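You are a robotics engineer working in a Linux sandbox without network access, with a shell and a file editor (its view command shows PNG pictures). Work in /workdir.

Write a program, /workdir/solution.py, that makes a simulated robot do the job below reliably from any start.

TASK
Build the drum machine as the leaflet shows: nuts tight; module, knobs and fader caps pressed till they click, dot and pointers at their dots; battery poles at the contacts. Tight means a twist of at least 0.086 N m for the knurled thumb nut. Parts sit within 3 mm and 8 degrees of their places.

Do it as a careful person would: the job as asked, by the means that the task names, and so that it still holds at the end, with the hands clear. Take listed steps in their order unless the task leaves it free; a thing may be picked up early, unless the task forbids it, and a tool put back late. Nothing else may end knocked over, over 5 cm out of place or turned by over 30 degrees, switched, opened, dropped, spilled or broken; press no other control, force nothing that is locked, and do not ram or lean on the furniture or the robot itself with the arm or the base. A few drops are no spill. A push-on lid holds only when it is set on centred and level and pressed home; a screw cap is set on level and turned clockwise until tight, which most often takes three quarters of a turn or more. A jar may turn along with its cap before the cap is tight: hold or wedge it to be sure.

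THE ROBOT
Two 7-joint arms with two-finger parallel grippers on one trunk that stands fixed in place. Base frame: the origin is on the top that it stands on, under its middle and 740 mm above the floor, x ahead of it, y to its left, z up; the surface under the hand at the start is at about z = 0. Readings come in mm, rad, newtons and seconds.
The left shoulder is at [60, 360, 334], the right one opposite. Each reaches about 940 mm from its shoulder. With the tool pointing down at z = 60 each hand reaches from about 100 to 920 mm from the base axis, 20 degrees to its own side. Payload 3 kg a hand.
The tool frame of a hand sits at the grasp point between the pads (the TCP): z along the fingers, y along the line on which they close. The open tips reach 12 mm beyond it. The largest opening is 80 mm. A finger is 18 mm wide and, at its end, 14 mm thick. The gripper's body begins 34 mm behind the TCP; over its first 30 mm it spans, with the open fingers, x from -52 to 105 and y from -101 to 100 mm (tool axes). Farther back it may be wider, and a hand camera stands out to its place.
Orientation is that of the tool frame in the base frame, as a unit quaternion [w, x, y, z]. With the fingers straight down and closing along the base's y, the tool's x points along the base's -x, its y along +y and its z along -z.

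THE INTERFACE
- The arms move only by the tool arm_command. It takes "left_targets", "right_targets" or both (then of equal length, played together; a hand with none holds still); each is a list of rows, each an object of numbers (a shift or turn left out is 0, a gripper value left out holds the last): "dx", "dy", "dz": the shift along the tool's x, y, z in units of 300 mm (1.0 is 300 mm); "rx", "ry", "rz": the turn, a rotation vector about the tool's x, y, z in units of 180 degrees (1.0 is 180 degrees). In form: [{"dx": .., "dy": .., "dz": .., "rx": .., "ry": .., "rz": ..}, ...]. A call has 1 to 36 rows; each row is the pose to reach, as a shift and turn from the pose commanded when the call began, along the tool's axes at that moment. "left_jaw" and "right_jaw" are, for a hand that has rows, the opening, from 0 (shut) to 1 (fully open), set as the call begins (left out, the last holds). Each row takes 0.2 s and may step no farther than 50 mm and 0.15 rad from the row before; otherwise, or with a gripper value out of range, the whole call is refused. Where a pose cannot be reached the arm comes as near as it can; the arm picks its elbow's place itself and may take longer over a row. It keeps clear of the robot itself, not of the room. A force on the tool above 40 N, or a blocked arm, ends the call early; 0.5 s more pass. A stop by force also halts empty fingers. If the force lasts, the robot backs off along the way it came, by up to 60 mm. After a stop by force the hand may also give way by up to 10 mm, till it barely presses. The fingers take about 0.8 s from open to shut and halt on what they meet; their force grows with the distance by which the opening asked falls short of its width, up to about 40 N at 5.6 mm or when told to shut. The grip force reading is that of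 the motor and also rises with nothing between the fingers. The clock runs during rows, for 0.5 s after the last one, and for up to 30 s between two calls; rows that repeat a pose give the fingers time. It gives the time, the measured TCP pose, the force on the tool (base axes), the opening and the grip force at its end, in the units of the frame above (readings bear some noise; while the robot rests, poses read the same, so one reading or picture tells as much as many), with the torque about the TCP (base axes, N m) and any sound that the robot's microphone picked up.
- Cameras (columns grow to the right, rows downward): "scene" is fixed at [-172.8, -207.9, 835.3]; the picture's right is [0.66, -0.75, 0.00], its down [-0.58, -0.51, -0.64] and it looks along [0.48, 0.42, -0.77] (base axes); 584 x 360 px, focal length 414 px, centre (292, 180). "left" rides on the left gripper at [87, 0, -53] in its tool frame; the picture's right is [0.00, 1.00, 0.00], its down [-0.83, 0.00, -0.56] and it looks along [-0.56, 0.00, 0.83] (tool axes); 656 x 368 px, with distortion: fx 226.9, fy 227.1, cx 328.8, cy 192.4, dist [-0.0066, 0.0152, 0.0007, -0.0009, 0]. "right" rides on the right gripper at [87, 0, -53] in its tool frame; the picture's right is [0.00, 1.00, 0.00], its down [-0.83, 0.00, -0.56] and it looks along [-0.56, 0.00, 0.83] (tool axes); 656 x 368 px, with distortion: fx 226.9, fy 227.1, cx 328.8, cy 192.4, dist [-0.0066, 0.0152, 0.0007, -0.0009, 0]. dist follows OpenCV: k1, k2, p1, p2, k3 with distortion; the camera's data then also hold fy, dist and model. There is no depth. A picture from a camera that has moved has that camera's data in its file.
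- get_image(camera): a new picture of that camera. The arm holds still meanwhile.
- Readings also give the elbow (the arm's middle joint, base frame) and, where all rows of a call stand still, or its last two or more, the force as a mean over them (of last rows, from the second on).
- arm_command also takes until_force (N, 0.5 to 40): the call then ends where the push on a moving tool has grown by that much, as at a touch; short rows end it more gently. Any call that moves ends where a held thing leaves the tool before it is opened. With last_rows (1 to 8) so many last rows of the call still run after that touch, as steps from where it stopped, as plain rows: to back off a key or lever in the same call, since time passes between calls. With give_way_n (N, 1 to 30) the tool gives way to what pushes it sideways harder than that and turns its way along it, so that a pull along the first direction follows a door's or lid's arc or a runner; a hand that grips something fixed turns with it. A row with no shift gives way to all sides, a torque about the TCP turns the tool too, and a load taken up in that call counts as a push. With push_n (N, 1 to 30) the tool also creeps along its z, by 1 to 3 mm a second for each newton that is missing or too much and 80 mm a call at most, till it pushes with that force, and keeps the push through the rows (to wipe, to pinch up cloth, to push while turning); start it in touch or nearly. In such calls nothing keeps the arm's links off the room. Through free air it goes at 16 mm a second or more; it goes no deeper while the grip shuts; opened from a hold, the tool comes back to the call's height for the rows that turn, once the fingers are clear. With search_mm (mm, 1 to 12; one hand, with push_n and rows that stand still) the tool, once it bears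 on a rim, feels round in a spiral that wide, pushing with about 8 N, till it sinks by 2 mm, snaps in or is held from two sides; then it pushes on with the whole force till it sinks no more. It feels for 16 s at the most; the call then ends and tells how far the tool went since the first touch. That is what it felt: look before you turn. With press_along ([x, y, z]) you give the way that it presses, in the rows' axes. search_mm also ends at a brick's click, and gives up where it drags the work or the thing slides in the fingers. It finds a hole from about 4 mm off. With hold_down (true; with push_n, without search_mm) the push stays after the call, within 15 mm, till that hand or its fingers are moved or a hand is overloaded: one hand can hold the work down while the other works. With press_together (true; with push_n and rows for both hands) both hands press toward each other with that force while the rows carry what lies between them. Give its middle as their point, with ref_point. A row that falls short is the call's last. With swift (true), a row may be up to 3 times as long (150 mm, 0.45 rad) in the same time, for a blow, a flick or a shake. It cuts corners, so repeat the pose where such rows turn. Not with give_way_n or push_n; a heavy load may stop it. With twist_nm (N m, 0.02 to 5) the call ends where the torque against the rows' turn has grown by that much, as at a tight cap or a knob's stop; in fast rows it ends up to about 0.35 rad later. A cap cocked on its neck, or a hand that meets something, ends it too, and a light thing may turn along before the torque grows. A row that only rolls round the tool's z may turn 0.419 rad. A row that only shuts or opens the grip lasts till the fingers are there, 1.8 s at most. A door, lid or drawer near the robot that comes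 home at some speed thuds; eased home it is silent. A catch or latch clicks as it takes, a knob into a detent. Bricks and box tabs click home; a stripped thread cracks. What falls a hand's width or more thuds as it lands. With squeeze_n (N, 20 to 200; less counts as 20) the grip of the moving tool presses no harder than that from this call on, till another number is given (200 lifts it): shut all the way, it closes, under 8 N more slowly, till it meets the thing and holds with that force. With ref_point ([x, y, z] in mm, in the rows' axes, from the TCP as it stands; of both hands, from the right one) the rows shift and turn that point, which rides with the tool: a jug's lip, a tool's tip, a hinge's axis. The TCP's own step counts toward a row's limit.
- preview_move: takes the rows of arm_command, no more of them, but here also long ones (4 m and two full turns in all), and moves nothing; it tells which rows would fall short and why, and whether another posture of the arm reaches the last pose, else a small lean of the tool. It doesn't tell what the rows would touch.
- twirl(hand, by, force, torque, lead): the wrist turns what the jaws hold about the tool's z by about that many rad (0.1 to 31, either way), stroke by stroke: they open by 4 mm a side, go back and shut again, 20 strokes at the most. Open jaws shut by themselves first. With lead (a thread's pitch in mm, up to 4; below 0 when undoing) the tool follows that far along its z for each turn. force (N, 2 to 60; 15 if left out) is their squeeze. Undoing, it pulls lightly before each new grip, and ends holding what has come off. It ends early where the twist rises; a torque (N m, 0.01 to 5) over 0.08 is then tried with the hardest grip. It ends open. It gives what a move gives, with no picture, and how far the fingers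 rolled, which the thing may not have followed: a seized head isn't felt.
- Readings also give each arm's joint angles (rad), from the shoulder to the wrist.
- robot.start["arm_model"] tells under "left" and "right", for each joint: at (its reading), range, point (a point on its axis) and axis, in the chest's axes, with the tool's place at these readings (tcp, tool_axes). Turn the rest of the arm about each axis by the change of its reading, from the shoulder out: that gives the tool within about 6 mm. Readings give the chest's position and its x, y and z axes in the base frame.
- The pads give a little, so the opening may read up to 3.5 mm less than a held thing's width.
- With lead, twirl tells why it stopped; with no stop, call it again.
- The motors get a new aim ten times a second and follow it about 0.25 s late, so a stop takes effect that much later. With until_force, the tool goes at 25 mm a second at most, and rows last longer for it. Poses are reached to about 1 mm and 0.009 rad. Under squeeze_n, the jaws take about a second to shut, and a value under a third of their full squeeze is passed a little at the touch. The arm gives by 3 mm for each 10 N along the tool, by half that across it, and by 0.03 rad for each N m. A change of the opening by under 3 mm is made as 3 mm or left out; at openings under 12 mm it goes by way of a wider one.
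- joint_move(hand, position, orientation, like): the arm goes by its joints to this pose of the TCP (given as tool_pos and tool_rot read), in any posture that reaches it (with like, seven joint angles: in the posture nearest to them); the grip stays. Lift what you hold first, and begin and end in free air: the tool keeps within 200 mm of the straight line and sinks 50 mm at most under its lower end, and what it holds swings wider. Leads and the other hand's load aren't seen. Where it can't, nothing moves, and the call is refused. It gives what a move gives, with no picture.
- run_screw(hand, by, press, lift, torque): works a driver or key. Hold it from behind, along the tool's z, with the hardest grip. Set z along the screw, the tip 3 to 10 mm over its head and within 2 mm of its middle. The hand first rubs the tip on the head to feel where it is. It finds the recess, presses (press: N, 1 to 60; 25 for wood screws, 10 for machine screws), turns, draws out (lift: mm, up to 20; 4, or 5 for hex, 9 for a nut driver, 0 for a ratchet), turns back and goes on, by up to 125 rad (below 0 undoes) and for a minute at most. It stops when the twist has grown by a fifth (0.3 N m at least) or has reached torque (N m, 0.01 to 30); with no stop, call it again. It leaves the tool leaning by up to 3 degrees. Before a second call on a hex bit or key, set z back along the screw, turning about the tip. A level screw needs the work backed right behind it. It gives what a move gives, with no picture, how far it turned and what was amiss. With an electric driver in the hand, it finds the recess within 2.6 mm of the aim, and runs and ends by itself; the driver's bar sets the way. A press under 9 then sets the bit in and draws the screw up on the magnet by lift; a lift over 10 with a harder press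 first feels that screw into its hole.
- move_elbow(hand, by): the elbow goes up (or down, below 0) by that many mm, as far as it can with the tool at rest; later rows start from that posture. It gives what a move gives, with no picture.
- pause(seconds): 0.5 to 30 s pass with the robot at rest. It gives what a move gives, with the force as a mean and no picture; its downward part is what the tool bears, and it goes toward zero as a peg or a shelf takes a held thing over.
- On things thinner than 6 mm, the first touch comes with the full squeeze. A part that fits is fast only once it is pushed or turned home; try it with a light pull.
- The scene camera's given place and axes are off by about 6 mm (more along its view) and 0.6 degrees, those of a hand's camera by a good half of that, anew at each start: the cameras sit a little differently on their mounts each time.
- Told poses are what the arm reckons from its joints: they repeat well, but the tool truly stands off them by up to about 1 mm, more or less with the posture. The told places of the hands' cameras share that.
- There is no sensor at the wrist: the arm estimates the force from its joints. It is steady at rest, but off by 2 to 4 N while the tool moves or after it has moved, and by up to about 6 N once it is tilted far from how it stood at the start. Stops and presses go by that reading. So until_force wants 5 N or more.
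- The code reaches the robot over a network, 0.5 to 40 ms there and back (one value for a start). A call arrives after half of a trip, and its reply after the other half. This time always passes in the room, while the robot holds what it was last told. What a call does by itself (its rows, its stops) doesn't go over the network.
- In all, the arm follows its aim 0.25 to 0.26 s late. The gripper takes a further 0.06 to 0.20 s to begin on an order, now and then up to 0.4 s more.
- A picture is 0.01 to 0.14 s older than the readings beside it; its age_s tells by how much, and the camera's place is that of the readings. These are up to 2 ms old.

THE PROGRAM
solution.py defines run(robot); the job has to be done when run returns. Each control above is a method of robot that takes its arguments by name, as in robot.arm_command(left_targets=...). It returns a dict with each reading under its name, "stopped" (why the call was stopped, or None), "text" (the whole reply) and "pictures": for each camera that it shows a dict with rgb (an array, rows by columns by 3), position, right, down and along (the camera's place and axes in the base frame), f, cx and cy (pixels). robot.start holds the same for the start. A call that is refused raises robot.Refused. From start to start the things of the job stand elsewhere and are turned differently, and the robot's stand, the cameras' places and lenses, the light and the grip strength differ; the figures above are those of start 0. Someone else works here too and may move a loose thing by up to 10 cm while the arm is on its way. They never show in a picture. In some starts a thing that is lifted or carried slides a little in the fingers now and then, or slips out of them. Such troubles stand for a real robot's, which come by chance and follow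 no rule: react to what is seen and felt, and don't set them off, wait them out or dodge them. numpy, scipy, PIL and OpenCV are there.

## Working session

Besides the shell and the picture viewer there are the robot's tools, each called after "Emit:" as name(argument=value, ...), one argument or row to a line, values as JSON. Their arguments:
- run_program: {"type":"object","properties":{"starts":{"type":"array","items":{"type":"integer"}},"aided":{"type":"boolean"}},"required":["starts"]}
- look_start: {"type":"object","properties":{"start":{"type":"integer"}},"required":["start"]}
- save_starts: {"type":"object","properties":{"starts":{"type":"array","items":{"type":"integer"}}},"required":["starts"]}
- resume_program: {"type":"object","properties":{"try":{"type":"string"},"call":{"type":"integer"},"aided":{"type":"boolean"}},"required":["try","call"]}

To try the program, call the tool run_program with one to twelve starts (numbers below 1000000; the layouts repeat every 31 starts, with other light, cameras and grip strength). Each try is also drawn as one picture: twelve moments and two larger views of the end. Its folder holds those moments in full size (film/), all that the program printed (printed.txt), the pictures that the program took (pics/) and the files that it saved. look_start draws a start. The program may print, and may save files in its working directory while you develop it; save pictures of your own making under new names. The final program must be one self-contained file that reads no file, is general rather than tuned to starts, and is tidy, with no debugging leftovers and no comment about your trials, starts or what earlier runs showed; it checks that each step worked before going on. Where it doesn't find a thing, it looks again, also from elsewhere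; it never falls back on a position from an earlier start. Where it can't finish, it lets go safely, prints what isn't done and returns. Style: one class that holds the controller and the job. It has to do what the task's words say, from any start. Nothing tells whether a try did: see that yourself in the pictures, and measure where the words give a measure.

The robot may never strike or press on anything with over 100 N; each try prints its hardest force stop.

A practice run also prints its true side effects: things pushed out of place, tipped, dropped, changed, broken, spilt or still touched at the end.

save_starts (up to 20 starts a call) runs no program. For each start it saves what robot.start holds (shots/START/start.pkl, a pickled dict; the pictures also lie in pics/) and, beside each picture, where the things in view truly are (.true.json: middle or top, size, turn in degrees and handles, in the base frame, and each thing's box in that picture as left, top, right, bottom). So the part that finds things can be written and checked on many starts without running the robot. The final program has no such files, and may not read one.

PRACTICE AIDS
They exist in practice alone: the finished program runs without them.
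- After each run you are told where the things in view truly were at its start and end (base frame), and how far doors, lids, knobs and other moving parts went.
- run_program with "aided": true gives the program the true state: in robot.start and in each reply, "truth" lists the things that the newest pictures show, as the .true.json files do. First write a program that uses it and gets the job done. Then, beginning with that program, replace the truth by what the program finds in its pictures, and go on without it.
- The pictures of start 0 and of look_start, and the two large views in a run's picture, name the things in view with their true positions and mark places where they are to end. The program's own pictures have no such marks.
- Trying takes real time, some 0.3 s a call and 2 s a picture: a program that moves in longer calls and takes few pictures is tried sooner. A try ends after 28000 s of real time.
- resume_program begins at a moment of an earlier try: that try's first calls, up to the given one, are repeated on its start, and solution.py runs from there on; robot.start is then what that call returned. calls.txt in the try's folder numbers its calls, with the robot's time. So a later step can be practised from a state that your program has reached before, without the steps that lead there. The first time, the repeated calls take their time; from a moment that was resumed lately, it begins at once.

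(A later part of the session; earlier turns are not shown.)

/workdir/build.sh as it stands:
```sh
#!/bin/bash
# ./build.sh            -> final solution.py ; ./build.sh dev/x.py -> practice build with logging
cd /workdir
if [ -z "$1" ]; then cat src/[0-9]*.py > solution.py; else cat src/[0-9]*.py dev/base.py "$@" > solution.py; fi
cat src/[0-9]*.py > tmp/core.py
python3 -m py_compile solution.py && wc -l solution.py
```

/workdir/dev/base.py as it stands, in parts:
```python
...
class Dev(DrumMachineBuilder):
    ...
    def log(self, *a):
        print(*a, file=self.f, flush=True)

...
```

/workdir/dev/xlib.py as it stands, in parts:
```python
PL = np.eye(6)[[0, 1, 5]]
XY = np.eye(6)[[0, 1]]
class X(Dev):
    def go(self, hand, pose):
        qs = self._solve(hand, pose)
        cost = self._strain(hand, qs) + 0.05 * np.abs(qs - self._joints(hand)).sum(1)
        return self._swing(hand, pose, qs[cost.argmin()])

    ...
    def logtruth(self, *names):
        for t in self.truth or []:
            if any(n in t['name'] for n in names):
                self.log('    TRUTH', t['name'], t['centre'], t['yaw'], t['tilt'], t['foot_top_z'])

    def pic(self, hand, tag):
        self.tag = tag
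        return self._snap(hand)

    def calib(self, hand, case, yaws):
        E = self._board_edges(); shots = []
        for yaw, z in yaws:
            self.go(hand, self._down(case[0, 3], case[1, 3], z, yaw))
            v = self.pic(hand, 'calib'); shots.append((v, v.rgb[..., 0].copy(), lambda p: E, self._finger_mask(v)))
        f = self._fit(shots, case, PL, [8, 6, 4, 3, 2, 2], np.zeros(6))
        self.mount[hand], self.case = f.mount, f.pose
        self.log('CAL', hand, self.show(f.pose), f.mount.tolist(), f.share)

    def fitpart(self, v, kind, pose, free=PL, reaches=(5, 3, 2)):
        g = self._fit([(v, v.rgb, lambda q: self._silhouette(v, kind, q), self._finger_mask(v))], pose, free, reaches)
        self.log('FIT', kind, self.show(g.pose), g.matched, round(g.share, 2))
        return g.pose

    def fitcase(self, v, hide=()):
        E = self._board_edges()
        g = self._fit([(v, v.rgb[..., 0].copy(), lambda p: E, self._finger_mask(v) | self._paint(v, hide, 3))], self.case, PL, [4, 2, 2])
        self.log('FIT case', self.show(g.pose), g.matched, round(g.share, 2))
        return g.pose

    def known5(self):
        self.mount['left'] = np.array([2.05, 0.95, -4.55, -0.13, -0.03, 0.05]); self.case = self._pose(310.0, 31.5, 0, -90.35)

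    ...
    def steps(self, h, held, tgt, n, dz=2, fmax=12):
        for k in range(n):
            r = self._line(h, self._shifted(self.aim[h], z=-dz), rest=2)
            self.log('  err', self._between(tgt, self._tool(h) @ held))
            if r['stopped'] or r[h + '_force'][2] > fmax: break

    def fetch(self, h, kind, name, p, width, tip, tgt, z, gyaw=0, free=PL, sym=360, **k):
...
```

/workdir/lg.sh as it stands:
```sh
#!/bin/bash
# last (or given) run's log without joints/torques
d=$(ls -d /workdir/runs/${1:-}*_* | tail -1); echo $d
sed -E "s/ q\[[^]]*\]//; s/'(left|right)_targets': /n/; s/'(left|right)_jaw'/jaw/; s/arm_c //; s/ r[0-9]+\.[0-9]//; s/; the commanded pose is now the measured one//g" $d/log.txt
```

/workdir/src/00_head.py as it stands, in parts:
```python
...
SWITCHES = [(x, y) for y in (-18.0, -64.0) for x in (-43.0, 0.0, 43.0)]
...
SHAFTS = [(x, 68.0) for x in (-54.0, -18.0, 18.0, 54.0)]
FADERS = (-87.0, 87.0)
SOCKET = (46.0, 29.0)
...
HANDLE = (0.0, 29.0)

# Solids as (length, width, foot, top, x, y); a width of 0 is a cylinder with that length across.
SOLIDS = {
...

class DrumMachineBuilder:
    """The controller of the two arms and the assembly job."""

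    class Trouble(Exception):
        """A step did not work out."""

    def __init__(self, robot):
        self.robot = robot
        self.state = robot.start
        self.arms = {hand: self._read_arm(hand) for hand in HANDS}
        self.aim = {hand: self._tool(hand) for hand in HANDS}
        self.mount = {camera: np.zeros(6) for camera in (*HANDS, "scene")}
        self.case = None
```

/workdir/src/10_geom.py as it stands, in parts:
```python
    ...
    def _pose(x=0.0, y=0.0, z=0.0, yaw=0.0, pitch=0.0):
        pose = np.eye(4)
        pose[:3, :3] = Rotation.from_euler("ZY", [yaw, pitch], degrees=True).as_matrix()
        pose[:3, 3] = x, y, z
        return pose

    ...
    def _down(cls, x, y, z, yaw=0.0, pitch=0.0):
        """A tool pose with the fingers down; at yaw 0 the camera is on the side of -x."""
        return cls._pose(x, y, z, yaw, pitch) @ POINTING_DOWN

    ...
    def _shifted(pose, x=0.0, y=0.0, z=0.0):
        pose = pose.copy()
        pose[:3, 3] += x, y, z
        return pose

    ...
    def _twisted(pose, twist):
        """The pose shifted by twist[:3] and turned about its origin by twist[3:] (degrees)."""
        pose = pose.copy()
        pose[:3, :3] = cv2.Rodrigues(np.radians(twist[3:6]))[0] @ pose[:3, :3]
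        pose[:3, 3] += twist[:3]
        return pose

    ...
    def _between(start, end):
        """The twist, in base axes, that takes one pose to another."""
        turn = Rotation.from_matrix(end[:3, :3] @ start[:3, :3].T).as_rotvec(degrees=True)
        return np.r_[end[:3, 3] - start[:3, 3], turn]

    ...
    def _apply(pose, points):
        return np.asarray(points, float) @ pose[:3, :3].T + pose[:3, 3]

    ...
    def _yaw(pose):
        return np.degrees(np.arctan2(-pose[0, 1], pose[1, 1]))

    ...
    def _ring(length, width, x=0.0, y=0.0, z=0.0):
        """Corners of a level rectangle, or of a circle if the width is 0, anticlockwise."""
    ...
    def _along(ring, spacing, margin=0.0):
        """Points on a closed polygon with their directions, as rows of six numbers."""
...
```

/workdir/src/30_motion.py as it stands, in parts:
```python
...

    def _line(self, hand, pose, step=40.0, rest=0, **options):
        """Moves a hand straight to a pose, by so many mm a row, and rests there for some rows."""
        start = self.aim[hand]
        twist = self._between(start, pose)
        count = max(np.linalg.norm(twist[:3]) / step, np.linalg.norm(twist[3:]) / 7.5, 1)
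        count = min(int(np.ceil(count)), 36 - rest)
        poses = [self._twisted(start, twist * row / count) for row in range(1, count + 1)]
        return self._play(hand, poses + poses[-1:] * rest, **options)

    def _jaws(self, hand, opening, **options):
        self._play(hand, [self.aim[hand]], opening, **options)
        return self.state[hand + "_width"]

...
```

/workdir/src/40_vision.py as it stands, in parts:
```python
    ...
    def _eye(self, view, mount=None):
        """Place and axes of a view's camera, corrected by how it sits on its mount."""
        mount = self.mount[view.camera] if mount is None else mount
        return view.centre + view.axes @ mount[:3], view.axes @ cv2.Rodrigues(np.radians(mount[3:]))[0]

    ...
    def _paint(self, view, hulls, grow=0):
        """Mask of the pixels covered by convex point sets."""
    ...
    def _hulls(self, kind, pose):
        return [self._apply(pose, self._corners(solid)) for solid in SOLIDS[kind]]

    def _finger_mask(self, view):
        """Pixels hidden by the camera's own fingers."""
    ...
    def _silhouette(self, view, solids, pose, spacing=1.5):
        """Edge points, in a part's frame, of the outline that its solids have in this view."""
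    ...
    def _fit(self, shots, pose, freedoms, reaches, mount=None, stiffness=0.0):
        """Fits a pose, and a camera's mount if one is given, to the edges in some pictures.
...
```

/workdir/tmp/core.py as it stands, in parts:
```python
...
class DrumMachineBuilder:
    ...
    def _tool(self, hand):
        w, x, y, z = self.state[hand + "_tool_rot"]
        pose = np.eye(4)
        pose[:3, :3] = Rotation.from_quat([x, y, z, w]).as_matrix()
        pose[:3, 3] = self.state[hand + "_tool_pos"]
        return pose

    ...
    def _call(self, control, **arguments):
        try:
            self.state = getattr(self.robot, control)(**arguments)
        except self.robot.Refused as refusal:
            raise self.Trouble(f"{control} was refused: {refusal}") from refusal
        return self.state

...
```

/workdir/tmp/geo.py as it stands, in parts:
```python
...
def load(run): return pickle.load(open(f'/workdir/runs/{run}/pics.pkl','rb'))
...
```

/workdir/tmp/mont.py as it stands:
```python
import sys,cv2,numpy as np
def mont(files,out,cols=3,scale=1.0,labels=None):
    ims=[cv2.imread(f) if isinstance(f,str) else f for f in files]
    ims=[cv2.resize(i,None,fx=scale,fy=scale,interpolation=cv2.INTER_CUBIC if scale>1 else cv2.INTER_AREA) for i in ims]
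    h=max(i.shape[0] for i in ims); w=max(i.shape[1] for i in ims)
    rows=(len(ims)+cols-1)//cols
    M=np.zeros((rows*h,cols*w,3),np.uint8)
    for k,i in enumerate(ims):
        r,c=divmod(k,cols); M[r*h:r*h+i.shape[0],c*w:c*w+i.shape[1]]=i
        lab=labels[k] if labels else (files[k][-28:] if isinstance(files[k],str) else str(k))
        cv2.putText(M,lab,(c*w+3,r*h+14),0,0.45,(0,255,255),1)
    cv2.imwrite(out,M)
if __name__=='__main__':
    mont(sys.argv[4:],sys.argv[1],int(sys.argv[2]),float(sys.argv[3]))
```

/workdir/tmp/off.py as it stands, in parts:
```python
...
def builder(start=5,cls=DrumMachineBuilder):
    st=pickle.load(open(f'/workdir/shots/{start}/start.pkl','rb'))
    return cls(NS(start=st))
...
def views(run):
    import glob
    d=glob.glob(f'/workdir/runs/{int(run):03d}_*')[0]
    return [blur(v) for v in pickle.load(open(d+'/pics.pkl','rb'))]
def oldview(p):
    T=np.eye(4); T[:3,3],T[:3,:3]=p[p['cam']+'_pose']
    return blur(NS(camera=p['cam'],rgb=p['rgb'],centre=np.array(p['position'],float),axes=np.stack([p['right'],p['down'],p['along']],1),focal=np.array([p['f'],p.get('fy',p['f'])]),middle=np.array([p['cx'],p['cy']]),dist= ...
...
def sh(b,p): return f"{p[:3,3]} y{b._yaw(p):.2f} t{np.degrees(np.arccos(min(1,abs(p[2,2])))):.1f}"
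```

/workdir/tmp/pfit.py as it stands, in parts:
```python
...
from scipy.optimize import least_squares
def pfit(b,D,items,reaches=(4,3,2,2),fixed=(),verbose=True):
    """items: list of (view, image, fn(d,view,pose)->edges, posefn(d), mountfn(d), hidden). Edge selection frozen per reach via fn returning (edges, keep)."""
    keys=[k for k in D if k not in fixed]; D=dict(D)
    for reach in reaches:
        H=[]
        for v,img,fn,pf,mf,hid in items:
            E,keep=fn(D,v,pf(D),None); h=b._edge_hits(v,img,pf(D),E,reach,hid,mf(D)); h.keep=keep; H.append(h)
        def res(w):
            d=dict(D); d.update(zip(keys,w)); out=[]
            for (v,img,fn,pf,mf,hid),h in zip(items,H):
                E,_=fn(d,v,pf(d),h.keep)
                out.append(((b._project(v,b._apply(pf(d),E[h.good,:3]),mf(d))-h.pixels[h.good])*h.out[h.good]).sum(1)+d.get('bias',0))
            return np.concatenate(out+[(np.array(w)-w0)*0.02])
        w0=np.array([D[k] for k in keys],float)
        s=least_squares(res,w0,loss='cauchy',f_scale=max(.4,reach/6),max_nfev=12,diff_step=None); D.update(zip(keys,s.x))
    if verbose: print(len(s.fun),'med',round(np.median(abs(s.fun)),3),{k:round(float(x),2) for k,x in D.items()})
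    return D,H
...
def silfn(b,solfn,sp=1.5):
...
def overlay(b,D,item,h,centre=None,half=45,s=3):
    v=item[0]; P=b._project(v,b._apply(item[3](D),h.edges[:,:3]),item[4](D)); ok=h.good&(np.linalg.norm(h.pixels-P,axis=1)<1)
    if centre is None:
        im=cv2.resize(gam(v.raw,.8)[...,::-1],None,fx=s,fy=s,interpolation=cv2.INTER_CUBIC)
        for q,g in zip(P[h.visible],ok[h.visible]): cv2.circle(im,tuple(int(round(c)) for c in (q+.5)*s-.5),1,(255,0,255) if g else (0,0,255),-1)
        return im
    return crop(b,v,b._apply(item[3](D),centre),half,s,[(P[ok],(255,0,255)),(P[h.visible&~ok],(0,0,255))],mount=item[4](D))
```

View /workdir/tmp/b.png

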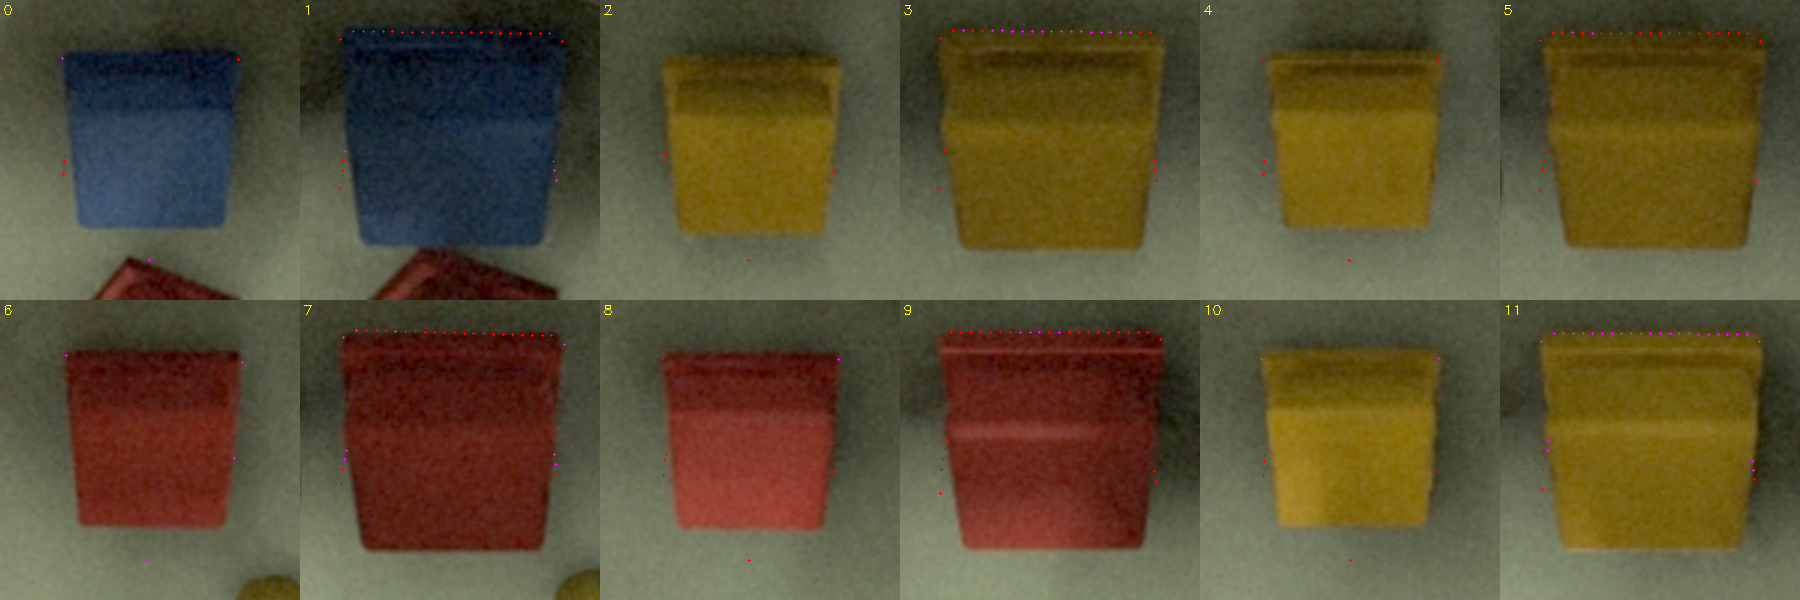

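```bash
cd /workdir; sed -i 's/\[(np.array(w)-w0)\*0.02\]/[(np.array(w)-w00)*pw]/; s/    for reach in reaches:/    w00=np.array([D[k] for k in keys],float); pw=np.array([0.02 if k[0] in "xyam" else prior for k in keys])\n    for reach in reaches:/; s/verbose=True):/verbose=True,prior=0.02):/' tmp/pfit.py
cat > tmp/t8.py <<'EOF'
from pfit import *
b=builder(); V=[oldview(p) for p in pickle.load(open('/workdir/runs/005_start5/pics.pkl','rb'))]
m=np.array([2.3, 1.05, -4.35, -0.12, -0.08, 0.06]); b.mount['left']=m
pf=lambda d:b._pose(d['x'],d['y'],0,d['a'])
for r in (1,2,3):
  for kind,idx,p,d0,sol in [('battery',range(48,54),(477,198,57),dict(l=45.5,w=26,t=17,r=r),lambda d:[(d['l'],d['w'],0,d['t'],1.5,0,d['r'])]),('module',range(54,60),(539,363,-85.6),dict(l=40,w=18,f=6,t=15,r=r/3),lambda d:[(d['l'],d['w'],d['f'],d['t'],0,0,d['r'])])]:
    d0.update(x=p[0],y=p[1],a=p[2]); it=[(V[k],V[k].light,silfn(b,sol),pf,lambda d:m,b._finger_mask(V[k])) for k in idx]
    pfit(b,d0,it,fixed=('r',))
W=views(12)+views(13)+views(14)
for r in (1,2):
  it=[];d0=dict(w=30,t=18,r=r,fw=34,ft=2.5)
  for v in W:
    if v.tag in('pad hover','pad before grip') and v.tool[2,3]<57:
        k=len(it)//2; 
        if v.tag!='pad hover': d0.update({f'x{k}':v.tool[0,3],f'y{k}':v.tool[1,3],f'a{k}':b._yaw(v.tool)})
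        it.append((v,v.light,silfn(b,lambda d:[(d['w'],d['w'],0,d['t'],0,0,d['r']),(d['fw'],d['fw'],0,d['ft'],0,0,0)]),lambda d,k=k:b._pose(d[f'x{k}'],d[f'y{k}'],0,d[f'a{k}']),lambda d:m,b._finger_mask(v)))
  D,H=pfit(b,d0,it,fixed=('r','t'),prior=1)
mont([overlay(b,D,it[k],H[k],[0,0,9],50,3) for k in range(6)],'tmp/b.png',6,1)
EOF
python3 tmp/t8.py
```

```text
570 med 0.394 {'l': 44.82, 'w': 25.39, 't': 17.66, 'r': 1.0, 'x': 477.42, 'y': 199.07, 'a': 56.51}
422 med 0.298 {'l': 39.58, 'w': 17.5, 'f': 6.49, 't': 16.07, 'r': 0.33, 'x': 538.56, 'y': 363.17, 'a': -85.67}
545 med 0.356 {'l': 45.28, 'w': 25.59, 't': 18.06, 'r': 2.0, 'x': 477.4, 'y': 199.02, 'a': 56.55}
421 med 0.294 {'l': 39.67, 'w': 17.57, 'f': 6.33, 't': 16.23, 'r': 0.67, 'x': 538.56, 'y': 363.17, 'a': -85.69}
491 med 0.316 {'l': 45.67, 'w': 25.76, 't': 18.49, 'r': 3.0, 'x': 477.35, 'y': 198.98, 'a': 56.49}
407 med 0.308 {'l': 39.82, 'w': 17.6, 'f': 6.14, 't': 16.34, 'r': 1.0, 'x': 538.56, 'y': 363.16, 'a': -85.68}
710 med 0.361 {'w': 29.79, 't': 18.0, 'r': 1.0, 'fw': 33.76, 'ft': 5.38, 'x0': 235.22, 'y0': -139.36, 'a0': -67.78, 'x1': 147.08, 'y1': -18.17, 'a1': -91.69, 'x2': 167.6, 'y2': -14.61, 'a2': -91.45, 'x3': 259.29, 'y3': -200.07, 'a3': -98.71, 'x4': 527.24, 'y4': -225.23, 'a4': -78.84, 'x5': 344.21, 'y5': -243.6, 'a5': -92.1}
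663 med 0.336 {'w': 30.21, 't': 18.0, 'r': 2.0, 'fw': 34.19, 'ft': 4.37, 'x0': 235.34, 'y0': -139.72, 'a0': -68.01, 'x1': 147.05, 'y1': -18.49, 'a1': -91.57, 'x2': 167.58, 'y2': -14.94, 'a2': -91.3, 'x3': 259.25, 'y3': -200.3, 'a3': -98.62, 'x4': 527.29, 'y4': -225.64, 'a4': -78.99, 'x5': 344.18, 'y5': -243.84, 'a5': -92.04}
```

```bash
cd /workdir; python3 - <<'EOF'
s=open('src/00_head.py').read()
a=s.index('# Solids as'); e=s.index('class DrumMachineBuilder')
s=s[:a]+'''# Solids as (length, width, foot, top, x, y, radius of the edges); a width of 0 makes a cylinder.
SOLIDS = {
    "pad": [(30.0, 30.0, 0.0, 18.0, 0, 0, 1.5), (34.0, 34.0, 0.0, 3.0, 0, 0, 0.3)],
    "nut": [(17.4, 0, 0.0, 12.0, 0, 0, 0.5)],
    "knob": [(18.3, 0, 0.0, 17.0, 0, 0, 0.5)],
    "cap": [(20.0, 13.0, 0.0, 14.0, 0, 0, 0.5)],
    "module": [(39.7, 17.6, 6.3, 16.0, 0, 0, 0.7)],
    "battery": [(45.3, 25.6, 0.0, 18.0, 1.5, 0, 2.0)],
    "plate": [(207.7, 179.9, 0.0, 4.0, 0, 0, 0.0), (55.8, 17.8, 4.0, 18.4, *HANDLE, 0.0)],
    "case": [(11.6, 185.5, 0.0, 39.6, x, 0, 1.5) for x in (-111.2, 111.2)] + [(210.0, 181.7, 0.0, 36.0, 0, 0, 0.0)],
}


'''+s[e:]
open('src/00_head.py','w').write(s)
EOF
cat > src/45_case.py <<'EOF'

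    # ------------------------------------------------------------------ models to fit

    def _part_shot(self, view, kind, hide=()):
        hidden = self._finger_mask(view) | self._paint(view, hide, grow=2)
        if kind == "plate":
            return view, view.light.min(2), lambda pose: self._plate_edges(view, pose), hidden
        return view, view.light, lambda pose: self._silhouette(view, SOLIDS[kind], pose), hidden

    def _plate_edges(self, view, pose):
        """The plate's printed dots, and those edges of its face that hide their own walls."""
        top = SOLIDS["plate"][0][3]
        openings = [self._ring(32.2, 32.2, x, y, top) for x, y in SWITCHES]
        openings += [self._ring(5.3, 60.3, x, 0.0, top) for x in FADERS]
        rows = np.vstack([self._along(self._ring(*SOLIDS["plate"][0][:2], z=top), 4.0, margin=2.0)]
                         + [self._along(ring[::-1], 2.5, margin=1.0) for ring in openings]
                         + [self._along(self._ring(8.4, 0, x, y, top)[::-1], 2.0) for x, y in SHAFTS])
        toward = self._apply(np.linalg.inv(pose), self._eye(view)[0]) - rows[:, :3]
        rows = rows[toward[:, 0] * rows[:, 4] < toward[:, 1] * rows[:, 3]]
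        return np.vstack([rows] + [self._along(self._ring(4.1, 0, x, 82.75, top)[::-2], 2.0) for x, _ in SHAFTS])

    def _board_edges(self):
        """Outlines of the bright things on the case's board."""
        rings = [self._ring(15.7, 15.7, x, y, 31.2) for x, y in SWITCHES]
        rings += [self._ring(9.4, 71.4, x, 0.0, 33.6) for x in FADERS]
        rings.append(self._ring(37.6, 17.7, *SOCKET, 22.5))
        straight = [self._along(ring, 3.0, margin=2.0) for ring in rings]
        round_ = [self._along(self._ring(15.1, 0, x, y, 31.2), 3.0) for x, y in SHAFTS]
        return np.vstack(straight + round_)

    def _case_shots(self, view, hide=()):
        hidden = self._finger_mask(view) | self._paint(view, hide, grow=2)
        board = self._board_edges()
        return [(view, view.light, lambda pose: self._silhouette(view, SOLIDS["case"], pose, 4.0), hidden),
                (view, view.light[..., 0].copy(), lambda pose: board, hidden)]
EOF
./build.sh
cat > tmp/t9.py <<'EOF'
from off import *
b=builder(); V=views(15); C=b._pose(310.41,30.39,0,-90.4); PL=np.eye(6)[[0,1,5]]
hide=[c for s in SWITCHES[:4]+SWITCHES[5:] for c in b._hulls('pad',C@b._pose(*s,28))]+b._hulls('module',C@b._pose(*SOCKET,17.3))
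b.mount['right']=np.array([-1.35,.76,-2.93,.27,.03,.03])
f=b._fit([s for v in V for s in b._case_shots(v,hide)],C,PL,[4,3,2,2],b.mount['right']); print(sh(b,f.pose),f.mount,f.share); b.mount['right']=f.mount
for v in V:
    S=b._case_shots(v,hide)
    for s in (S,S[:1],S[1:]):
        g=b._fit(s,f.pose,np.eye(6)[[0,1,2,5]],[3,2,2]); print('  ',sh(b,g.pose),g.matched,round(g.share,2),end='')
    print()
W=views(17); p=b._pose(274.5,324,0,-35.3)
for v in W[:4]:
    for fr in (PL,np.eye(6)):
        g=b._fit([b._part_shot(v,'plate')],p,fr,[6,4,2,2]); print(v.tag,sh(b,g.pose),g.matched,round(g.share,2),end=' ')
    print()
held=np.linalg.inv(W[3].tool)@g.pose
for v in W[4:7]:
    g=b._fit([b._part_shot(v,'plate')],v.tool@held,np.eye(6),[6,4,2,2]); print(v.tag,sh(b,g.pose),g.matched,round(g.share,2),b._between(v.tool@held,g.pose))
EOF
python3 tmp/t9.py
```

```text
460 solution.py
[310.54  30.31   0.  ] y-90.11 t0.0 [-1.98  0.72 -2.86  0.25  0.24 -0.19] 0.845872899926954
   [310.35  30.38  -0.06] y-90.06 t0.0 316 0.93   [310.39  30.36  -0.05] y-90.09 t0.0 140 1.0   [310.24  30.37  -0.09] y-89.98 t0.0 177 0.88
   [310.59  30.3    0.06] y-90.15 t0.0 284 0.91   [310.64  30.32   0.1 ] y-90.18 t0.0 107 0.96   [310.55  30.31  -0.06] y-90.14 t0.0 182 0.91
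   [309.08  30.27   0.07] y-90.19 t0.0 326 0.89   [309.1   30.33   0.06] y-90.18 t0.0 163 0.98   [309.    30.24   0.08] y-90.22 t0.0 162 0.81
   [310.7   30.29  -0.15] y-90.14 t0.0 330 0.94   [310.76  30.11   0.  ] y-90.17 t0.0 147 0.98   [310.61  30.32  -0.3 ] y-90.10 t0.0 181 0.9
plate high [274.57 323.52   0.  ] y-35.03 t0.0 391 1.0 plate high [274.63 323.49   0.13] y-35.06 t0.1 391 1.0 
plate hover [275.4  323.77   0.  ] y-34.89 t0.0 319 1.0 plate hover [275.38 323.68   0.08] y-34.96 t0.2 320 1.0 
plate before [274.9  323.09   0.  ] y-35.00 t0.0 214 0.78 plate before [274.68 323.35  -0.48] y-35.00 t0.1 277 1.0 
plate gripped [274.36 321.98   0.  ] y-34.61 t0.0 218 0.73 plate gripped [274.09 322.25  -0.52] y-34.60 t0.2 297 1.0 
plate lifted [274.44 322.31  33.94] y-34.44 t1.0 278 0.94 [ 0.15 -0.03  0.43 -0.3  -0.9   0.05]
plate over [310.8   27.33  53.78] y-90.58 t2.2 290 0.97 [ 0.97 -0.87  0.05 -2.14 -0.64  0.16]
plate down [311.57  28.41  49.28] y-90.74 t2.3 296 0.99 [ 1.06 -0.46 -0.28 -0.31 -1.31  0.09]
```

```bash
cd /workdir; python3 - <<'EOF'
s=open('dev/xlib.py').read()
s=s.replace("self._fit([(v, v.rgb, lambda q: self._silhouette(v, kind, q), self._finger_mask(v))], pose, free, reaches)","self._fit([self._part_shot(v, kind)], pose, free, reaches)")
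a=s.index("        E = self._board_edges()\n        g = self._fit([(v"); e=s.index("        self.log('FIT case'")
s=s[:a]+"        g = self._fit(self._case_shots(v, hide), self.case, PL, [4, 2, 2])\n"+s[e:]
open('dev/xlib.py','w').write(s)
s=open('src/30_motion.py').read()
s=s.replace("step=40.0, rest=0,","step=40.0, rest=1,")
open('src/30_motion.py','w').write(s)
EOF
cat > dev/e7.py <<'EOF'


class E(X):
    def main(self):
        self.known5(); h = 'right'
        self.mount[h] = np.array([-1.98, .72, -2.86, .25, .24, -.19]); self.case = self._pose(310.65, 30.3, 0, -90.14)
        p = self._pose(275, 324.6, 0, -35.3); kind = 'plate'
        g = lambda z: self._down(*HANDLE, z, 180)
        p = self.fitpart(self.pic(h, 'plate high'), kind, p)
        self._line(h, p @ g(55), opening=36)
        p = self.fitpart(self.pic(h, 'plate hover'), kind, p)
        self._line(h, p @ g(17.5))
        self._jaws(h, 0)
        p = self.fitpart(self.pic(h, 'plate gripped'), kind, p, np.eye(6))
        held = np.linalg.inv(self._tool(h)) @ p
        self._line(h, self._shifted(self.aim[h], z=35), step=20)
        tgt = self.case @ self._pose(0, 0, 36)
        r = self._line(h, self._shifted(self.aim[h], 40, 0, 35), step=20)
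        if not r['stopped']:
            r = self._line(h, self._shifted(tgt @ np.linalg.inv(held), z=34), step=30)
        if r['stopped']:
            self.pic(h, 'lost'); self.pic('scene', 'lost'); return
        for z in (22, 19):
            q = self.fitpart(self.pic(h, 'plate over'), kind, self._tool(h) @ held, np.eye(6), (8, 5, 3, 2)); self.log('  slid', self._between(self._tool(h) @ held, q))
            held = np.linalg.inv(self._tool(h)) @ q
            self._line(h, self._shifted(tgt @ np.linalg.inv(held), z=z))
            self.log('  err', self._between(tgt, self._tool(h) @ held))
        self.steps(h, held, tgt, 12, fmax=6)
        q = self.fitpart(self.pic(h, 'plate down'), kind, self._tool(h) @ held, np.eye(6)); self.logtruth('plate', 'case')
        self._jaws(h, 26)
        self._line(h, self._shifted(self.aim[h], z=60))
        self._jaws(h, 80)
        v = self.pic(h, 'plate left'); self.logtruth('plate', 'case')
        self.fitpart(v, kind, q, np.eye(6)); self.fitcase(v)


JOB = E
EOF
./build.sh dev/xlib.py dev/e7.py
```

```text
668 solution.py
```

Emit:
resume_program(
  try="016_start5",
  call=239,
  aided=true,
)

```text
start 5: the program ran to its end; ended at 244 s after 30 calls; force stops 0; side effects: none; picture: runs/018_start5/film.png
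truly, at the start (base frame, mm): drum machine case middle [310.0, 31.0, 26.0], turned -90.0 degrees; square battery middle [477.0, 198.0, 9.0], turned 57.0 degrees; red drum pad middle [259.0, -200.0, 9.0], turned -8.0 degrees; blue drum pad middle [153.0, -231.0, 9.0], turned 45.0 degrees; yellow drum pad middle [148.0, -18.0, 9.0], turned 89.0 degrees; blue drum pad middle [235.0, -140.0, 9.0], turned 112.0 degrees; yellow drum pad middle [344.0, -243.0, 9.0], turned -2.0 degrees; red drum pad middle [527.0, -225.0, 9.0], turned 11.0 degrees; face plate middle [275.0, 324.0, 9.0], turned -35.0 degrees; sound module middle [539.0, 363.0, 8.0], turned -86.0 degrees; knurled thumb nut middle [315.0, -161.0, 6.0], turned 88.0 degrees; knurled thumb nut middle [536.0, -362.0, 6.0], turned 61.0 degrees; knurled thumb nut middle [281.0, -261.0, 6.0], turned 92.0 degrees; knurled thumb nut middle [375.0, -163.0, 6.0], turned 127.0 degrees; black pointer knob middle [481.0, 4.0, 9.0], turned 19.0 degrees; teal pointer knob middle [451.0, -274.0, 9.0], turned 102.0 degrees
truly, at the end (base frame, mm): drum machine case middle [311.0, 31.0, 26.0], turned -90.0 degrees; red drum pad middle [293.0, -12.0, 37.0], turned 0.0 degrees; blue drum pad middle [153.0, -231.0, 9.0], turned 45.0 degrees; yellow drum pad middle [293.0, 31.0, 37.0], turned 90.0 degrees; blue drum pad middle [293.0, 74.0, 37.0], turned 90.0 degrees; yellow drum pad middle [246.0, -12.0, 37.0], turned 0.0 degrees; red drum pad middle [247.0, 74.0, 37.0], turned 0.0 degrees; face plate middle [311.0, 30.0, 45.0], turned -90.0 degrees; knurled thumb nut middle [315.0, -161.0, 6.0], turned 88.0 degrees; knurled thumb nut middle [281.0, -261.0, 6.0], turned 92.0 degrees; black pointer knob middle [481.0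, 4.0, 9.0], turned 19.0 degrees; black pointer knob middle [461.0, -60.0, 9.0], turned -101.0 degrees; drum machine leaflet middle [630.0, 34.0, 133.0], turned -90.0 degrees; wooden shaker middle [270.0, 685.0, 13.0], turned 5.0 degrees; flat card box right lid wing middle [322.0, 779.0, 2.0], turned to 0.0 degrees (shut 90.0, open 0.0); flat card box right back ear middle [231.0, 770.0, 2.0], turned to 0.0 degrees (shut 90.0, open 0.0)
truly, parts that move: flat card box right lid wing turns from 90 (shut) to 0 (open) degrees: 0 at the start, 0 to 0 on the way, 0 at the end; flat card box right back ear turns from 90 (shut) to 0 (open) degrees: 0 at the start, 0 to 0 on the way, 0 at the end; flat card box right side turns from 90 (shut) to 0 (open) degrees: 0 at the start, 0 to 0 on the way, 0 at the end; flat card box lid turns from 90 (shut) to 0 (open) degrees: 0 at the start, 0 to 0 on the way, 0 at the end; flat card box back wall turns from 90 (shut) to 0 (open) degrees: -0 at the start, -0 to -0 on the way, -0 at the end
```

```bash
cd /workdir; ./lg.sh | grep -v "pic " | cut -c1-200
```

```text
/workdir/runs/018_start5
FIT plate [274.59 323.55   0.  ] y-35.0 t0.0 391 1.0
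  #2 r {n5, jaw: 36.0} -> [291.  346.3  54.7] y145.1 t0.3 F[2.0, -0.9, -0.9] T[0.06, 0.19, -0.11] w36.3 g0.1 t217  
FIT plate [275.14 323.83   0.  ] y-35.0 t0.0 314 0.97
  #4 r {n2} -> [291.3 346.8  16.7] y145.0 t0.2 F[1.7, -0.6, -1.5] T[-0.01, 0.06, -0.05] w36.3 g0.1 t218  
  #5 r {n1, jaw: 0.0} -> [291.4 346.7  17.8] y145.0 t0.2 F[1.6, -0.3, -1.2] T[-0.05, 0.18, 0.02] w17.7 g32.1 t219  
FIT plate [273.78 322.8   -0.42] y-34.9 t0.2 296 1.0
  #7 r {n3} -> [291.4 347.   51.7] y145.0 t0.1 F[2.1, -0.5, -3.9] T[0.17, 0.05, -0.13] w17.7 g32.2 t220  
  #8 r {n4} -> [331.9 346.5  87.1] y145.0 t0.1 F[0.7, -0.6, -2.9] T[0.06, 0.03, -0.11] w17.7 g31.5 t221  
  #9 r {n12} -> [340.2  28.7  87.8] y89.6 t0.5 F[0.2, 1.4, -3.3] T[-0.25, 0.05, -0.01] w17.7 g32.1 t224  
FIT plate [311.26  28.68  69.05] y-90.2 t1.9 295 0.91
  slid [ 0.85 -0.97 -0.71 -1.75 -1.27  0.05]
  #11 r {n2} -> [339.8  28.4  75.6] y89.7 t2.6 F[1.1, -1.0, -3.6] T[-0.01, 0.14, -0.03] w17.7 g32.5 t225  
  err [-0.2  -1.39 21.51  0.2   0.21 -0.01]
FIT plate [310.88  28.81  57.49] y-90.2 t0.3 308 0.95
  slid [ 0.43 -0.1  -0.03  0.04 -0.02 -0.  ]
  #13 r {n2} -> [338.7  29.4  72.7] y89.7 t2.6 F[1.3, -1.4, -3.8] T[0.01, 0.07, -0.06] w17.7 g32.2 t226  
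  err [-0.87 -0.49 18.59  0.24  0.19 -0.02]
  #14 r {n3} -> [338.8  29.5  70. ] y89.7 t2.6 F[1.2, -1.8, -2.8] T[0.03, 0.12, 0.03] w17.7 g31.8 t227  
  err [-0.77 -0.39 15.89  0.24  0.19 -0.02]
  #15 r {n3} -> [338.9  29.6  68.4] y89.7 t2.6 F[2.0, -1.8, -2.3] T[0.05, 0.21, 0.06] w17.7 g31.6 t228  
  err [-0.67 -0.29 14.29  0.24  0.19 -0.02]
  #16 r {n3} -> [338.8  29.3  66.7] y89.7 t2.6 F[2.1, -1.1, -3.3] T[-0.01, 0.18, 0.06] w17.7 g32.3 t230  
  err [-0.77 -0.59 12.59  0.24  0.19 -0.02]
  #17 r {n3} -> [338.9  29.4  65.2] y89.7 t2.6 F[1.7, -1.0, -4.2] T[-0.04, 0.15, 0.02] w17.7 g31.9 t231  
  err [-0.67 -0.49 11.09  0.24  0.19 -0.02]
  #18 r {n3} -> [339.4  29.3  63. ] y89.7 t2.6 F[1.0, -0.3, -3.8] T[-0.14, 0.06, 0.03] w17.7 g32.2 t232  
  err [-0.17 -0.59  8.89  0.24  0.19 -0.02]
  #19 r {n3} -> [339.3  29.3  60.8] y89.7 t2.6 F[1.2, -0.3, -3.1] T[-0.14, 0.06, 0.07] w17.7 g32.2 t233  
  err [-0.27 -0.59  6.69  0.24  0.19 -0.02]
  #20 r {n3} -> [339.6  29.2  58.3] y89.7 t2.6 F[1.5, -0.3, -2.8] T[-0.11, 0.13, 0.09] w17.7 g32.4 t234  
  err [ 0.03 -0.69  4.19  0.24  0.19 -0.02]
  #21 r {n3} -> [339.6  29.1  56.8] y89.7 t2.6 F[1.5, -0.8, -3.6] T[-0.02, 0.13, 0.04] w17.7 g32.5 t235  
  err [ 0.03 -0.79  2.69  0.24  0.19 -0.02]
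  #22 r {n3} -> [339.7  29.1  54.7] y89.7 t2.6 F[2.0, -0.6, -3.7] T[-0.05, 0.18, 0.07] w17.7 g32.1 t236  
  err [ 0.13 -0.79  0.59  0.24  0.19 -0.02]
  #23 r {n3} -> [339.5  29.1  54.1] y89.7 t2.4 F[1.1, -0.7, -0.4] T[0.23, 0.01, 0.14] w17.7 g32.4 t237  
  err [ 0.01 -0.82 -0.14  0.16 -0.06 -0.02]
  #24 r {n3} -> [339.8  29.3  54.1] y89.7 t2.3 F[0.4, -1.1, 4.4] T[0.01, -0.2, -0.06] w17.7 g31.9 t239  
  err [ 0.36 -0.61 -0.22  0.16 -0.22 -0.02]
  #25 r {n3} -> [339.8  29.3  54. ] y89.7 t2.3 F[-2.0, -1.9, 11.7] T[-0.02, 0.24, 0.01] w17.7 g31.4 t240  
  err [ 0.36 -0.61 -0.32  0.16 -0.22 -0.02]
FIT plate [310.87  29.9   35.73] y-90.1 t0.2 281 0.87
    TRUTH drum machine case [311.0, 31.0, 26.0] -90.0 0 [0.0, 52.0]
    TRUTH face plate [311.0, 30.0, 45.0] -90.0 0 [36.0, 54.0]
  #27 r {n1, jaw: 26.0} -> [339.8  29.2  54.1] y89.7 t2.3 F[1.4, -1.6, -0.6] T[0.07, 0.15, 0.03] w25.8 g0.0 t241  
  #28 r {n3} -> [339.4  28.4 108.5] y89.7 t2.6 F[0.7, -1.3, -0.3] T[0.12, 0.05, -0.06] w25.8 g0.2 t243  
  #29 r {n1, jaw: 80.0} -> [339.4  28.4 108.3] y89.7 t2.6 F[0.6, -1.4, -0.3] T[0.12, 0.05, -0.05] w80.0 g0.0 t244  
    TRUTH drum machine case [311.0, 31.0, 26.0] -90.0 0 [0.0, 52.0]
    TRUTH face plate [311.0, 30.0, 45.0] -90.0 0 [36.0, 54.0]
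FIT plate [311.14  30.07  35.97] y-90.2 t0.2 397 0.96
FIT case [312.28  30.85   0.  ] y-90.2 t0.0 140 0.33
real time 57 cpu 1 calls 30
```

```bash
cd /workdir
cat > dev/e8.py <<'EOF'


class E(X):
    def main(self):
        self.known5(); h = 'right'
        self.mount[h] = np.array([-1.98, .72, -2.86, .25, .24, -.19]); self.case = self._pose(311.0, 30.2, 0, -90.15)
        self._line(h, self._shifted(self.aim[h], z=40))
        for yaw in (0, 90, 180):
            self.go(h, self._down(430, -140, 70, yaw)); self.pic(h, 'parts')
        kind = 'nut'
        p = self._pose(375, -163, 0, 90)
        tgt = self.case @ self._pose(92, 75, 40, 180)
        held = self.fetch(h, kind, 'nut', p, 17.4, 3, tgt, 11, free=XY, sym=0)
        v = self.pic(h, 'nut near')
        q = self.fitpart(v, 'plate', self.case @ self._pose(0, 0, 36))
        self.steps(h, held, tgt, 6, fmax=5)
        self.pic(h, 'nut on stud'); self.logtruth('nut')
        for k in range(3):
            r = self._call('twirl', hand=h, by=31, torque=0.13, lead=0.8)
            self.log({k: v for k, v in r.items() if not k.startswith(('left', 'right', 'chest', 'truth', 'text', 'pic'))})
            self.aim[h] = self._tool(h)
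            self.pic(h, 'nut twirled'); self.log([t for t in self.truth if 'nut' in t['name'] and t['centre'][2] > 20])
            if 'twist' in r['text']: break
        self._line(h, self._shifted(self.aim[h], z=40))
        self.pic(h, 'nut left')


JOB = E
EOF
./build.sh dev/xlib.py dev/e8.py; tail -2 runs/018_start5/calls.txt
```

```text
659 solution.py
268 243.9 s arm_command
269 243.9 s get_image
```

Emit:
resume_program(
  try="018_start5",
  call=268,
  aided=true,
)

```text
start 5: the program ran to its end; ended at 423 s after 35 calls; force stops 0; side effects: none; picture: runs/019_start5/film.png
truly, at the start (base frame, mm): drum machine case middle [310.0, 31.0, 26.0], turned -90.0 degrees; square battery middle [477.0, 198.0, 9.0], turned 57.0 degrees; red drum pad middle [259.0, -200.0, 9.0], turned -8.0 degrees; blue drum pad middle [153.0, -231.0, 9.0], turned 45.0 degrees; yellow drum pad middle [148.0, -18.0, 9.0], turned 89.0 degrees; blue drum pad middle [235.0, -140.0, 9.0], turned 112.0 degrees; yellow drum pad middle [344.0, -243.0, 9.0], turned -2.0 degrees; red drum pad middle [527.0, -225.0, 9.0], turned 11.0 degrees; face plate middle [275.0, 324.0, 9.0], turned -35.0 degrees; sound module middle [539.0, 363.0, 8.0], turned -86.0 degrees; knurled thumb nut middle [315.0, -161.0, 6.0], turned 88.0 degrees; knurled thumb nut middle [536.0, -362.0, 6.0], turned 61.0 degrees; knurled thumb nut middle [281.0, -261.0, 6.0], turned 92.0 degrees; knurled thumb nut middle [375.0, -163.0, 6.0], turned 127.0 degrees; black pointer knob middle [481.0, 4.0, 9.0], turned 19.0 degrees; teal pointer knob middle [451.0, -274.0, 9.0], turned 102.0 degrees
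truly, at the end (base frame, mm): drum machine case middle [311.0, 30.0, 26.0], turned -90.0 degrees; red drum pad middle [293.0, -12.0, 37.0], turned 0.0 degrees; blue drum pad middle [153.0, -231.0, 9.0], turned 45.0 degrees; yellow drum pad middle [293.0, 30.0, 37.0], turned 90.0 degrees; blue drum pad middle [293.0, 73.0, 37.0], turned 90.0 degrees; yellow drum pad middle [246.0, -12.0, 37.0], turned 0.0 degrees; red drum pad middle [247.0, 74.0, 37.0], turned 0.0 degrees; face plate middle [311.0, 30.0, 45.0], turned -90.0 degrees; knurled thumb nut middle [315.0, -161.0, 6.0], turned 88.0 degrees; knurled thumb nut middle [281.0, -261.0, 6.0], turned 92.0 degrees; knurled thumb nut middle [385.0, -62.0, 45.0], turned 107.0 degrees; black pointer knob middle [481.0, 4.0, 9.0], turned 19.0 degrees; black pointer knob middle [461.0, -60.0, 9.0], turned -101.0 degrees; fader cap middle [423.0, -154.0, 7.0], turned -64.0 degrees; fader cap middle [491.0, -148.0, 7.0], turned -97.0 degrees; drum machine leaflet middle [630.0, 34.0, 133.0], turned -90.0 degrees
truly, parts that move: flat card box right lid wing turns from 90 (shut) to 0 (open) degrees: 0 at the start, 0 to 0 on the way, 0 at the end
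```

```bash
cd /workdir; ./lg.sh | grep -v "pic " | cut -c1-500
```

```text
/workdir/runs/019_start5
  #1 r {n2} -> [339.7  28.4 148.1] y89.7 t2.6 F[0.3, -1.3, -0.7] T[0.08, 0.03, -0.04] w80.0 g0.1 t245  
  #2 joint r {} -> [ 430.2 -140.3   69.9] y-0.3 t0.3 F[0.0, -0.5, -0.5] T[0.04, 0.07, -0.09] w80.0 g0.0 t247  
  #4 joint r {} -> [ 429.8 -139.9   69.8] y90.0 t0.2 F[0.4, 0.6, -0.7] T[-0.09, 0.18, -0.05] w80.0 g0.1 t250  
  #6 joint r {} -> [ 429.9 -140.4   70.2] y-179.9 t0.3 F[1.2, 0.1, 0.2] T[-0.18, 0.09, -0.02] w80.0 g0.2 t253  
  #8 joint r {} -> [ 374.9 -162.9  120. ] y89.8 t0.2 F[2.5, -1.7, -0.8] T[0.05, 0.18, -0.07] w80.0 g0.0 t256  
  #9 r {n3, jaw: 37.4} -> [ 374.8 -163.    54.9] y89.8 t0.2 F[0.0, -0.4, -0.5] T[-0.02, -0.07, 0.07] w37.5 g0.0 t257  
FIT nut [ 375.19 -163.12    0.  ] y90.0 t0.0 23 0.61
  #11 r {n3} -> [ 374.9 -163.3   14.8] y90.0 t0.2 F[0.9, -1.6, -0.5] T[0.06, 0.09, 0.03] w37.5 g0.2 t258  
  #13 r {n1, jaw: 0.0} -> [ 374.9 -163.3   14.7] y90.0 t0.2 F[0.7, -1.6, -0.7] T[0.06, 0.07, 0.02] w16.6 g31.7 t259  
  #15 r {n3} -> [ 374.8 -163.2   94.8] y89.8 t0.2 F[1.8, -1.3, -0.7] T[0.01, 0.17, -0.04] w16.6 g31.6 t260  
  #17 joint r {} -> [385.2 -62.2 114.5] y90.0 t0.2 F[0.6, -0.4, -1.4] T[0.08, -0.05, 0.03] w16.6 g32.1 t262  
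  #18 r {n2} -> [385.6 -62.5  75.7] y90.0 t0.3 F[1.1, -1.8, -0.6] T[0.15, 0.07, 0.04] w16.6 g32.2 t263  
  #20 r {n2} -> [385.5 -62.4  65.7] y90.0 t0.2 F[0.0, -0.7, 0.2] T[0.02, -0.02, 0.0] w16.6 g31.9 t264  
  err [-0.26 -0.22 11.   -0.    0.    0.15]
FIT plate [310.71  29.43  36.  ] y-89.9 t0.0 233 0.84
  #22 r {n3} -> [385.6 -62.6  63.8] y90.0 t0.2 F[0.4, -0.3, -0.5] T[0.0, 0.01, 0.04] w16.6 g31.9 t265  
  err [-0.16 -0.42  9.1  -0.    0.    0.15]
  #23 r {n3} -> [385.6 -62.2  61.7] y90.0 t0.2 F[-0.1, 0.0, 0.5] T[0.02, 0.02, 0.04] w16.6 g31.7 t266  
  err [-0.16 -0.02  7.   -0.    0.    0.15]
  #24 r {n3} -> [385.5 -62.3  60.5] y90.0 t0.2 F[-1.1, 0.0, 3.0] T[0.03, 0.08, 0.05] w16.6 g32.2 t267  
  err [-0.26 -0.12  5.8  -0.    0.    0.15]
  #25 r {n3} -> [385.3 -62.6  58.2] y90.0 t0.2 F[-1.5, 0.4, 1.5] T[-0.03, 0.11, 0.06] w16.6 g32.4 t268  
  err [-0.46 -0.42  3.5  -0.    0.    0.15]
  #26 r {n3} -> [385.3 -62.6  58.2] y90.0 t0.2 F[-4.8, -0.9, 6.2] T[-0.04, 0.13, 0.05] w16.6 g31.9 t269  
  err [-0.46 -0.42  3.5  -0.    0.    0.15]
    TRUTH knurled thumb nut [315.0, -161.0, 6.0] 88.0 0 [0.0, 12.0]
    TRUTH knurled thumb nut [281.0, -261.0, 6.0] 92.0 0 [0.0, 12.0]
    TRUTH knurled thumb nut [385.0, -62.0, 50.0] 127.0 0 [44.0, 56.0]
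  #28 twirl r {'by': 31, 'torque': 0.13, 'lead': 0.8} -> [385.6 -62.3  57.6] y-100.7 t0.5 F[1.0, 0.3, 0.2] T[-0.03, 0.04, -0.08] w27.8 g0.1 t330  fingers rolled: 19.024 | strokes: 7
{'stopped': None, 'clock': 330.0, 'fingers rolled': 19.024, 'strokes': 7}
[{'name': 'knurled thumb nut', 'centre': [386.0, -62.0, 47.0], 'size': [18.0, 17.0, 12.0], 'yaw': 116.0, 'tilt': 0, 'foot_top_z': [41.0, 53.0]}]
  #30 twirl r {'by': 31, 'torque': 0.13, 'lead': 0.8} -> [385.3 -62.   57.6] y-100.9 t0.7 F[0.4, -0.7, -0.8] T[0.03, 0.08, 0.0] w27.6 g0.0 t390  fingers rolled: 15.708 | strokes: 6
{'stopped': None, 'clock': 389.7, 'fingers rolled': 15.708, 'strokes': 6}
[{'name': 'knurled thumb nut', 'centre': [385.0, -62.0, 45.0], 'size': [18.0, 17.0, 12.0], 'yaw': -65.0, 'tilt': 0, 'foot_top_z': [39.0, 51.0]}]
  #32 twirl r {'by': 31, 'torque': 0.13, 'lead': 0.8} -> [384.9 -62.6  57.7] y62.0 t0.4 F[-0.2, -0.1, 0.6] T[-0.02, 0.02, -0.12] w26.9 g0.0 t422 STOP the twist at the wrist rose to the torque asked for fingers rolled: 3.211 | strokes: 4 | stopped: the twist at the wrist rose to the torque asked for
{'stopped': 'the twist at the wrist rose to the torque asked for', 'clock': 421.9, 'fingers rolled': 3.211, 'strokes': 4}
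[{'name': 'knurled thumb nut', 'centre': [385.0, -62.0, 45.0], 'size': [18.0, 17.0, 12.0], 'yaw': 107.0, 'tilt': 0, 'foot_top_z': [39.0, 51.0]}]
  #34 r {n2} -> [384.8 -62.5  97.9] y62.0 t0.4 F[0.9, -1.0, -0.6] T[0.12, 0.06, -0.2] w26.9 g0.1 t423  
real time 354 cpu 1 calls 35
```

```bash
cd /workdir
cat > dev/e9.py <<'EOF'


class E(X):
    def nut(self, h):
        self.pic(h, 'nut'); self.log([(t['name'][-4:], t['centre'], t['yaw']) for t in self.truth if ('nut' in t['name'] and t['centre'][2] > 20) or 'case' in t['name']])

    def main(self):
        self.known5(); h = 'right'
        self._line(h, self._down(385.3, -62.2, 54, 62))
        self._jaws(h, 0)
        for k in range(14):
            self._line(h, self._twisted(self.aim[h], np.array([0, 0, 0, 0, 0, -5.])), rest=2)
            self.nut(h)


JOB = E
EOF
./build.sh dev/xlib.py dev/e9.py; tail -4 runs/019_start5/calls.txt
```

```text
647 solution.py
300 421.9 s twirl
301 421.9 s get_image
302 422.9 s arm_command
303 422.9 s get_image
```

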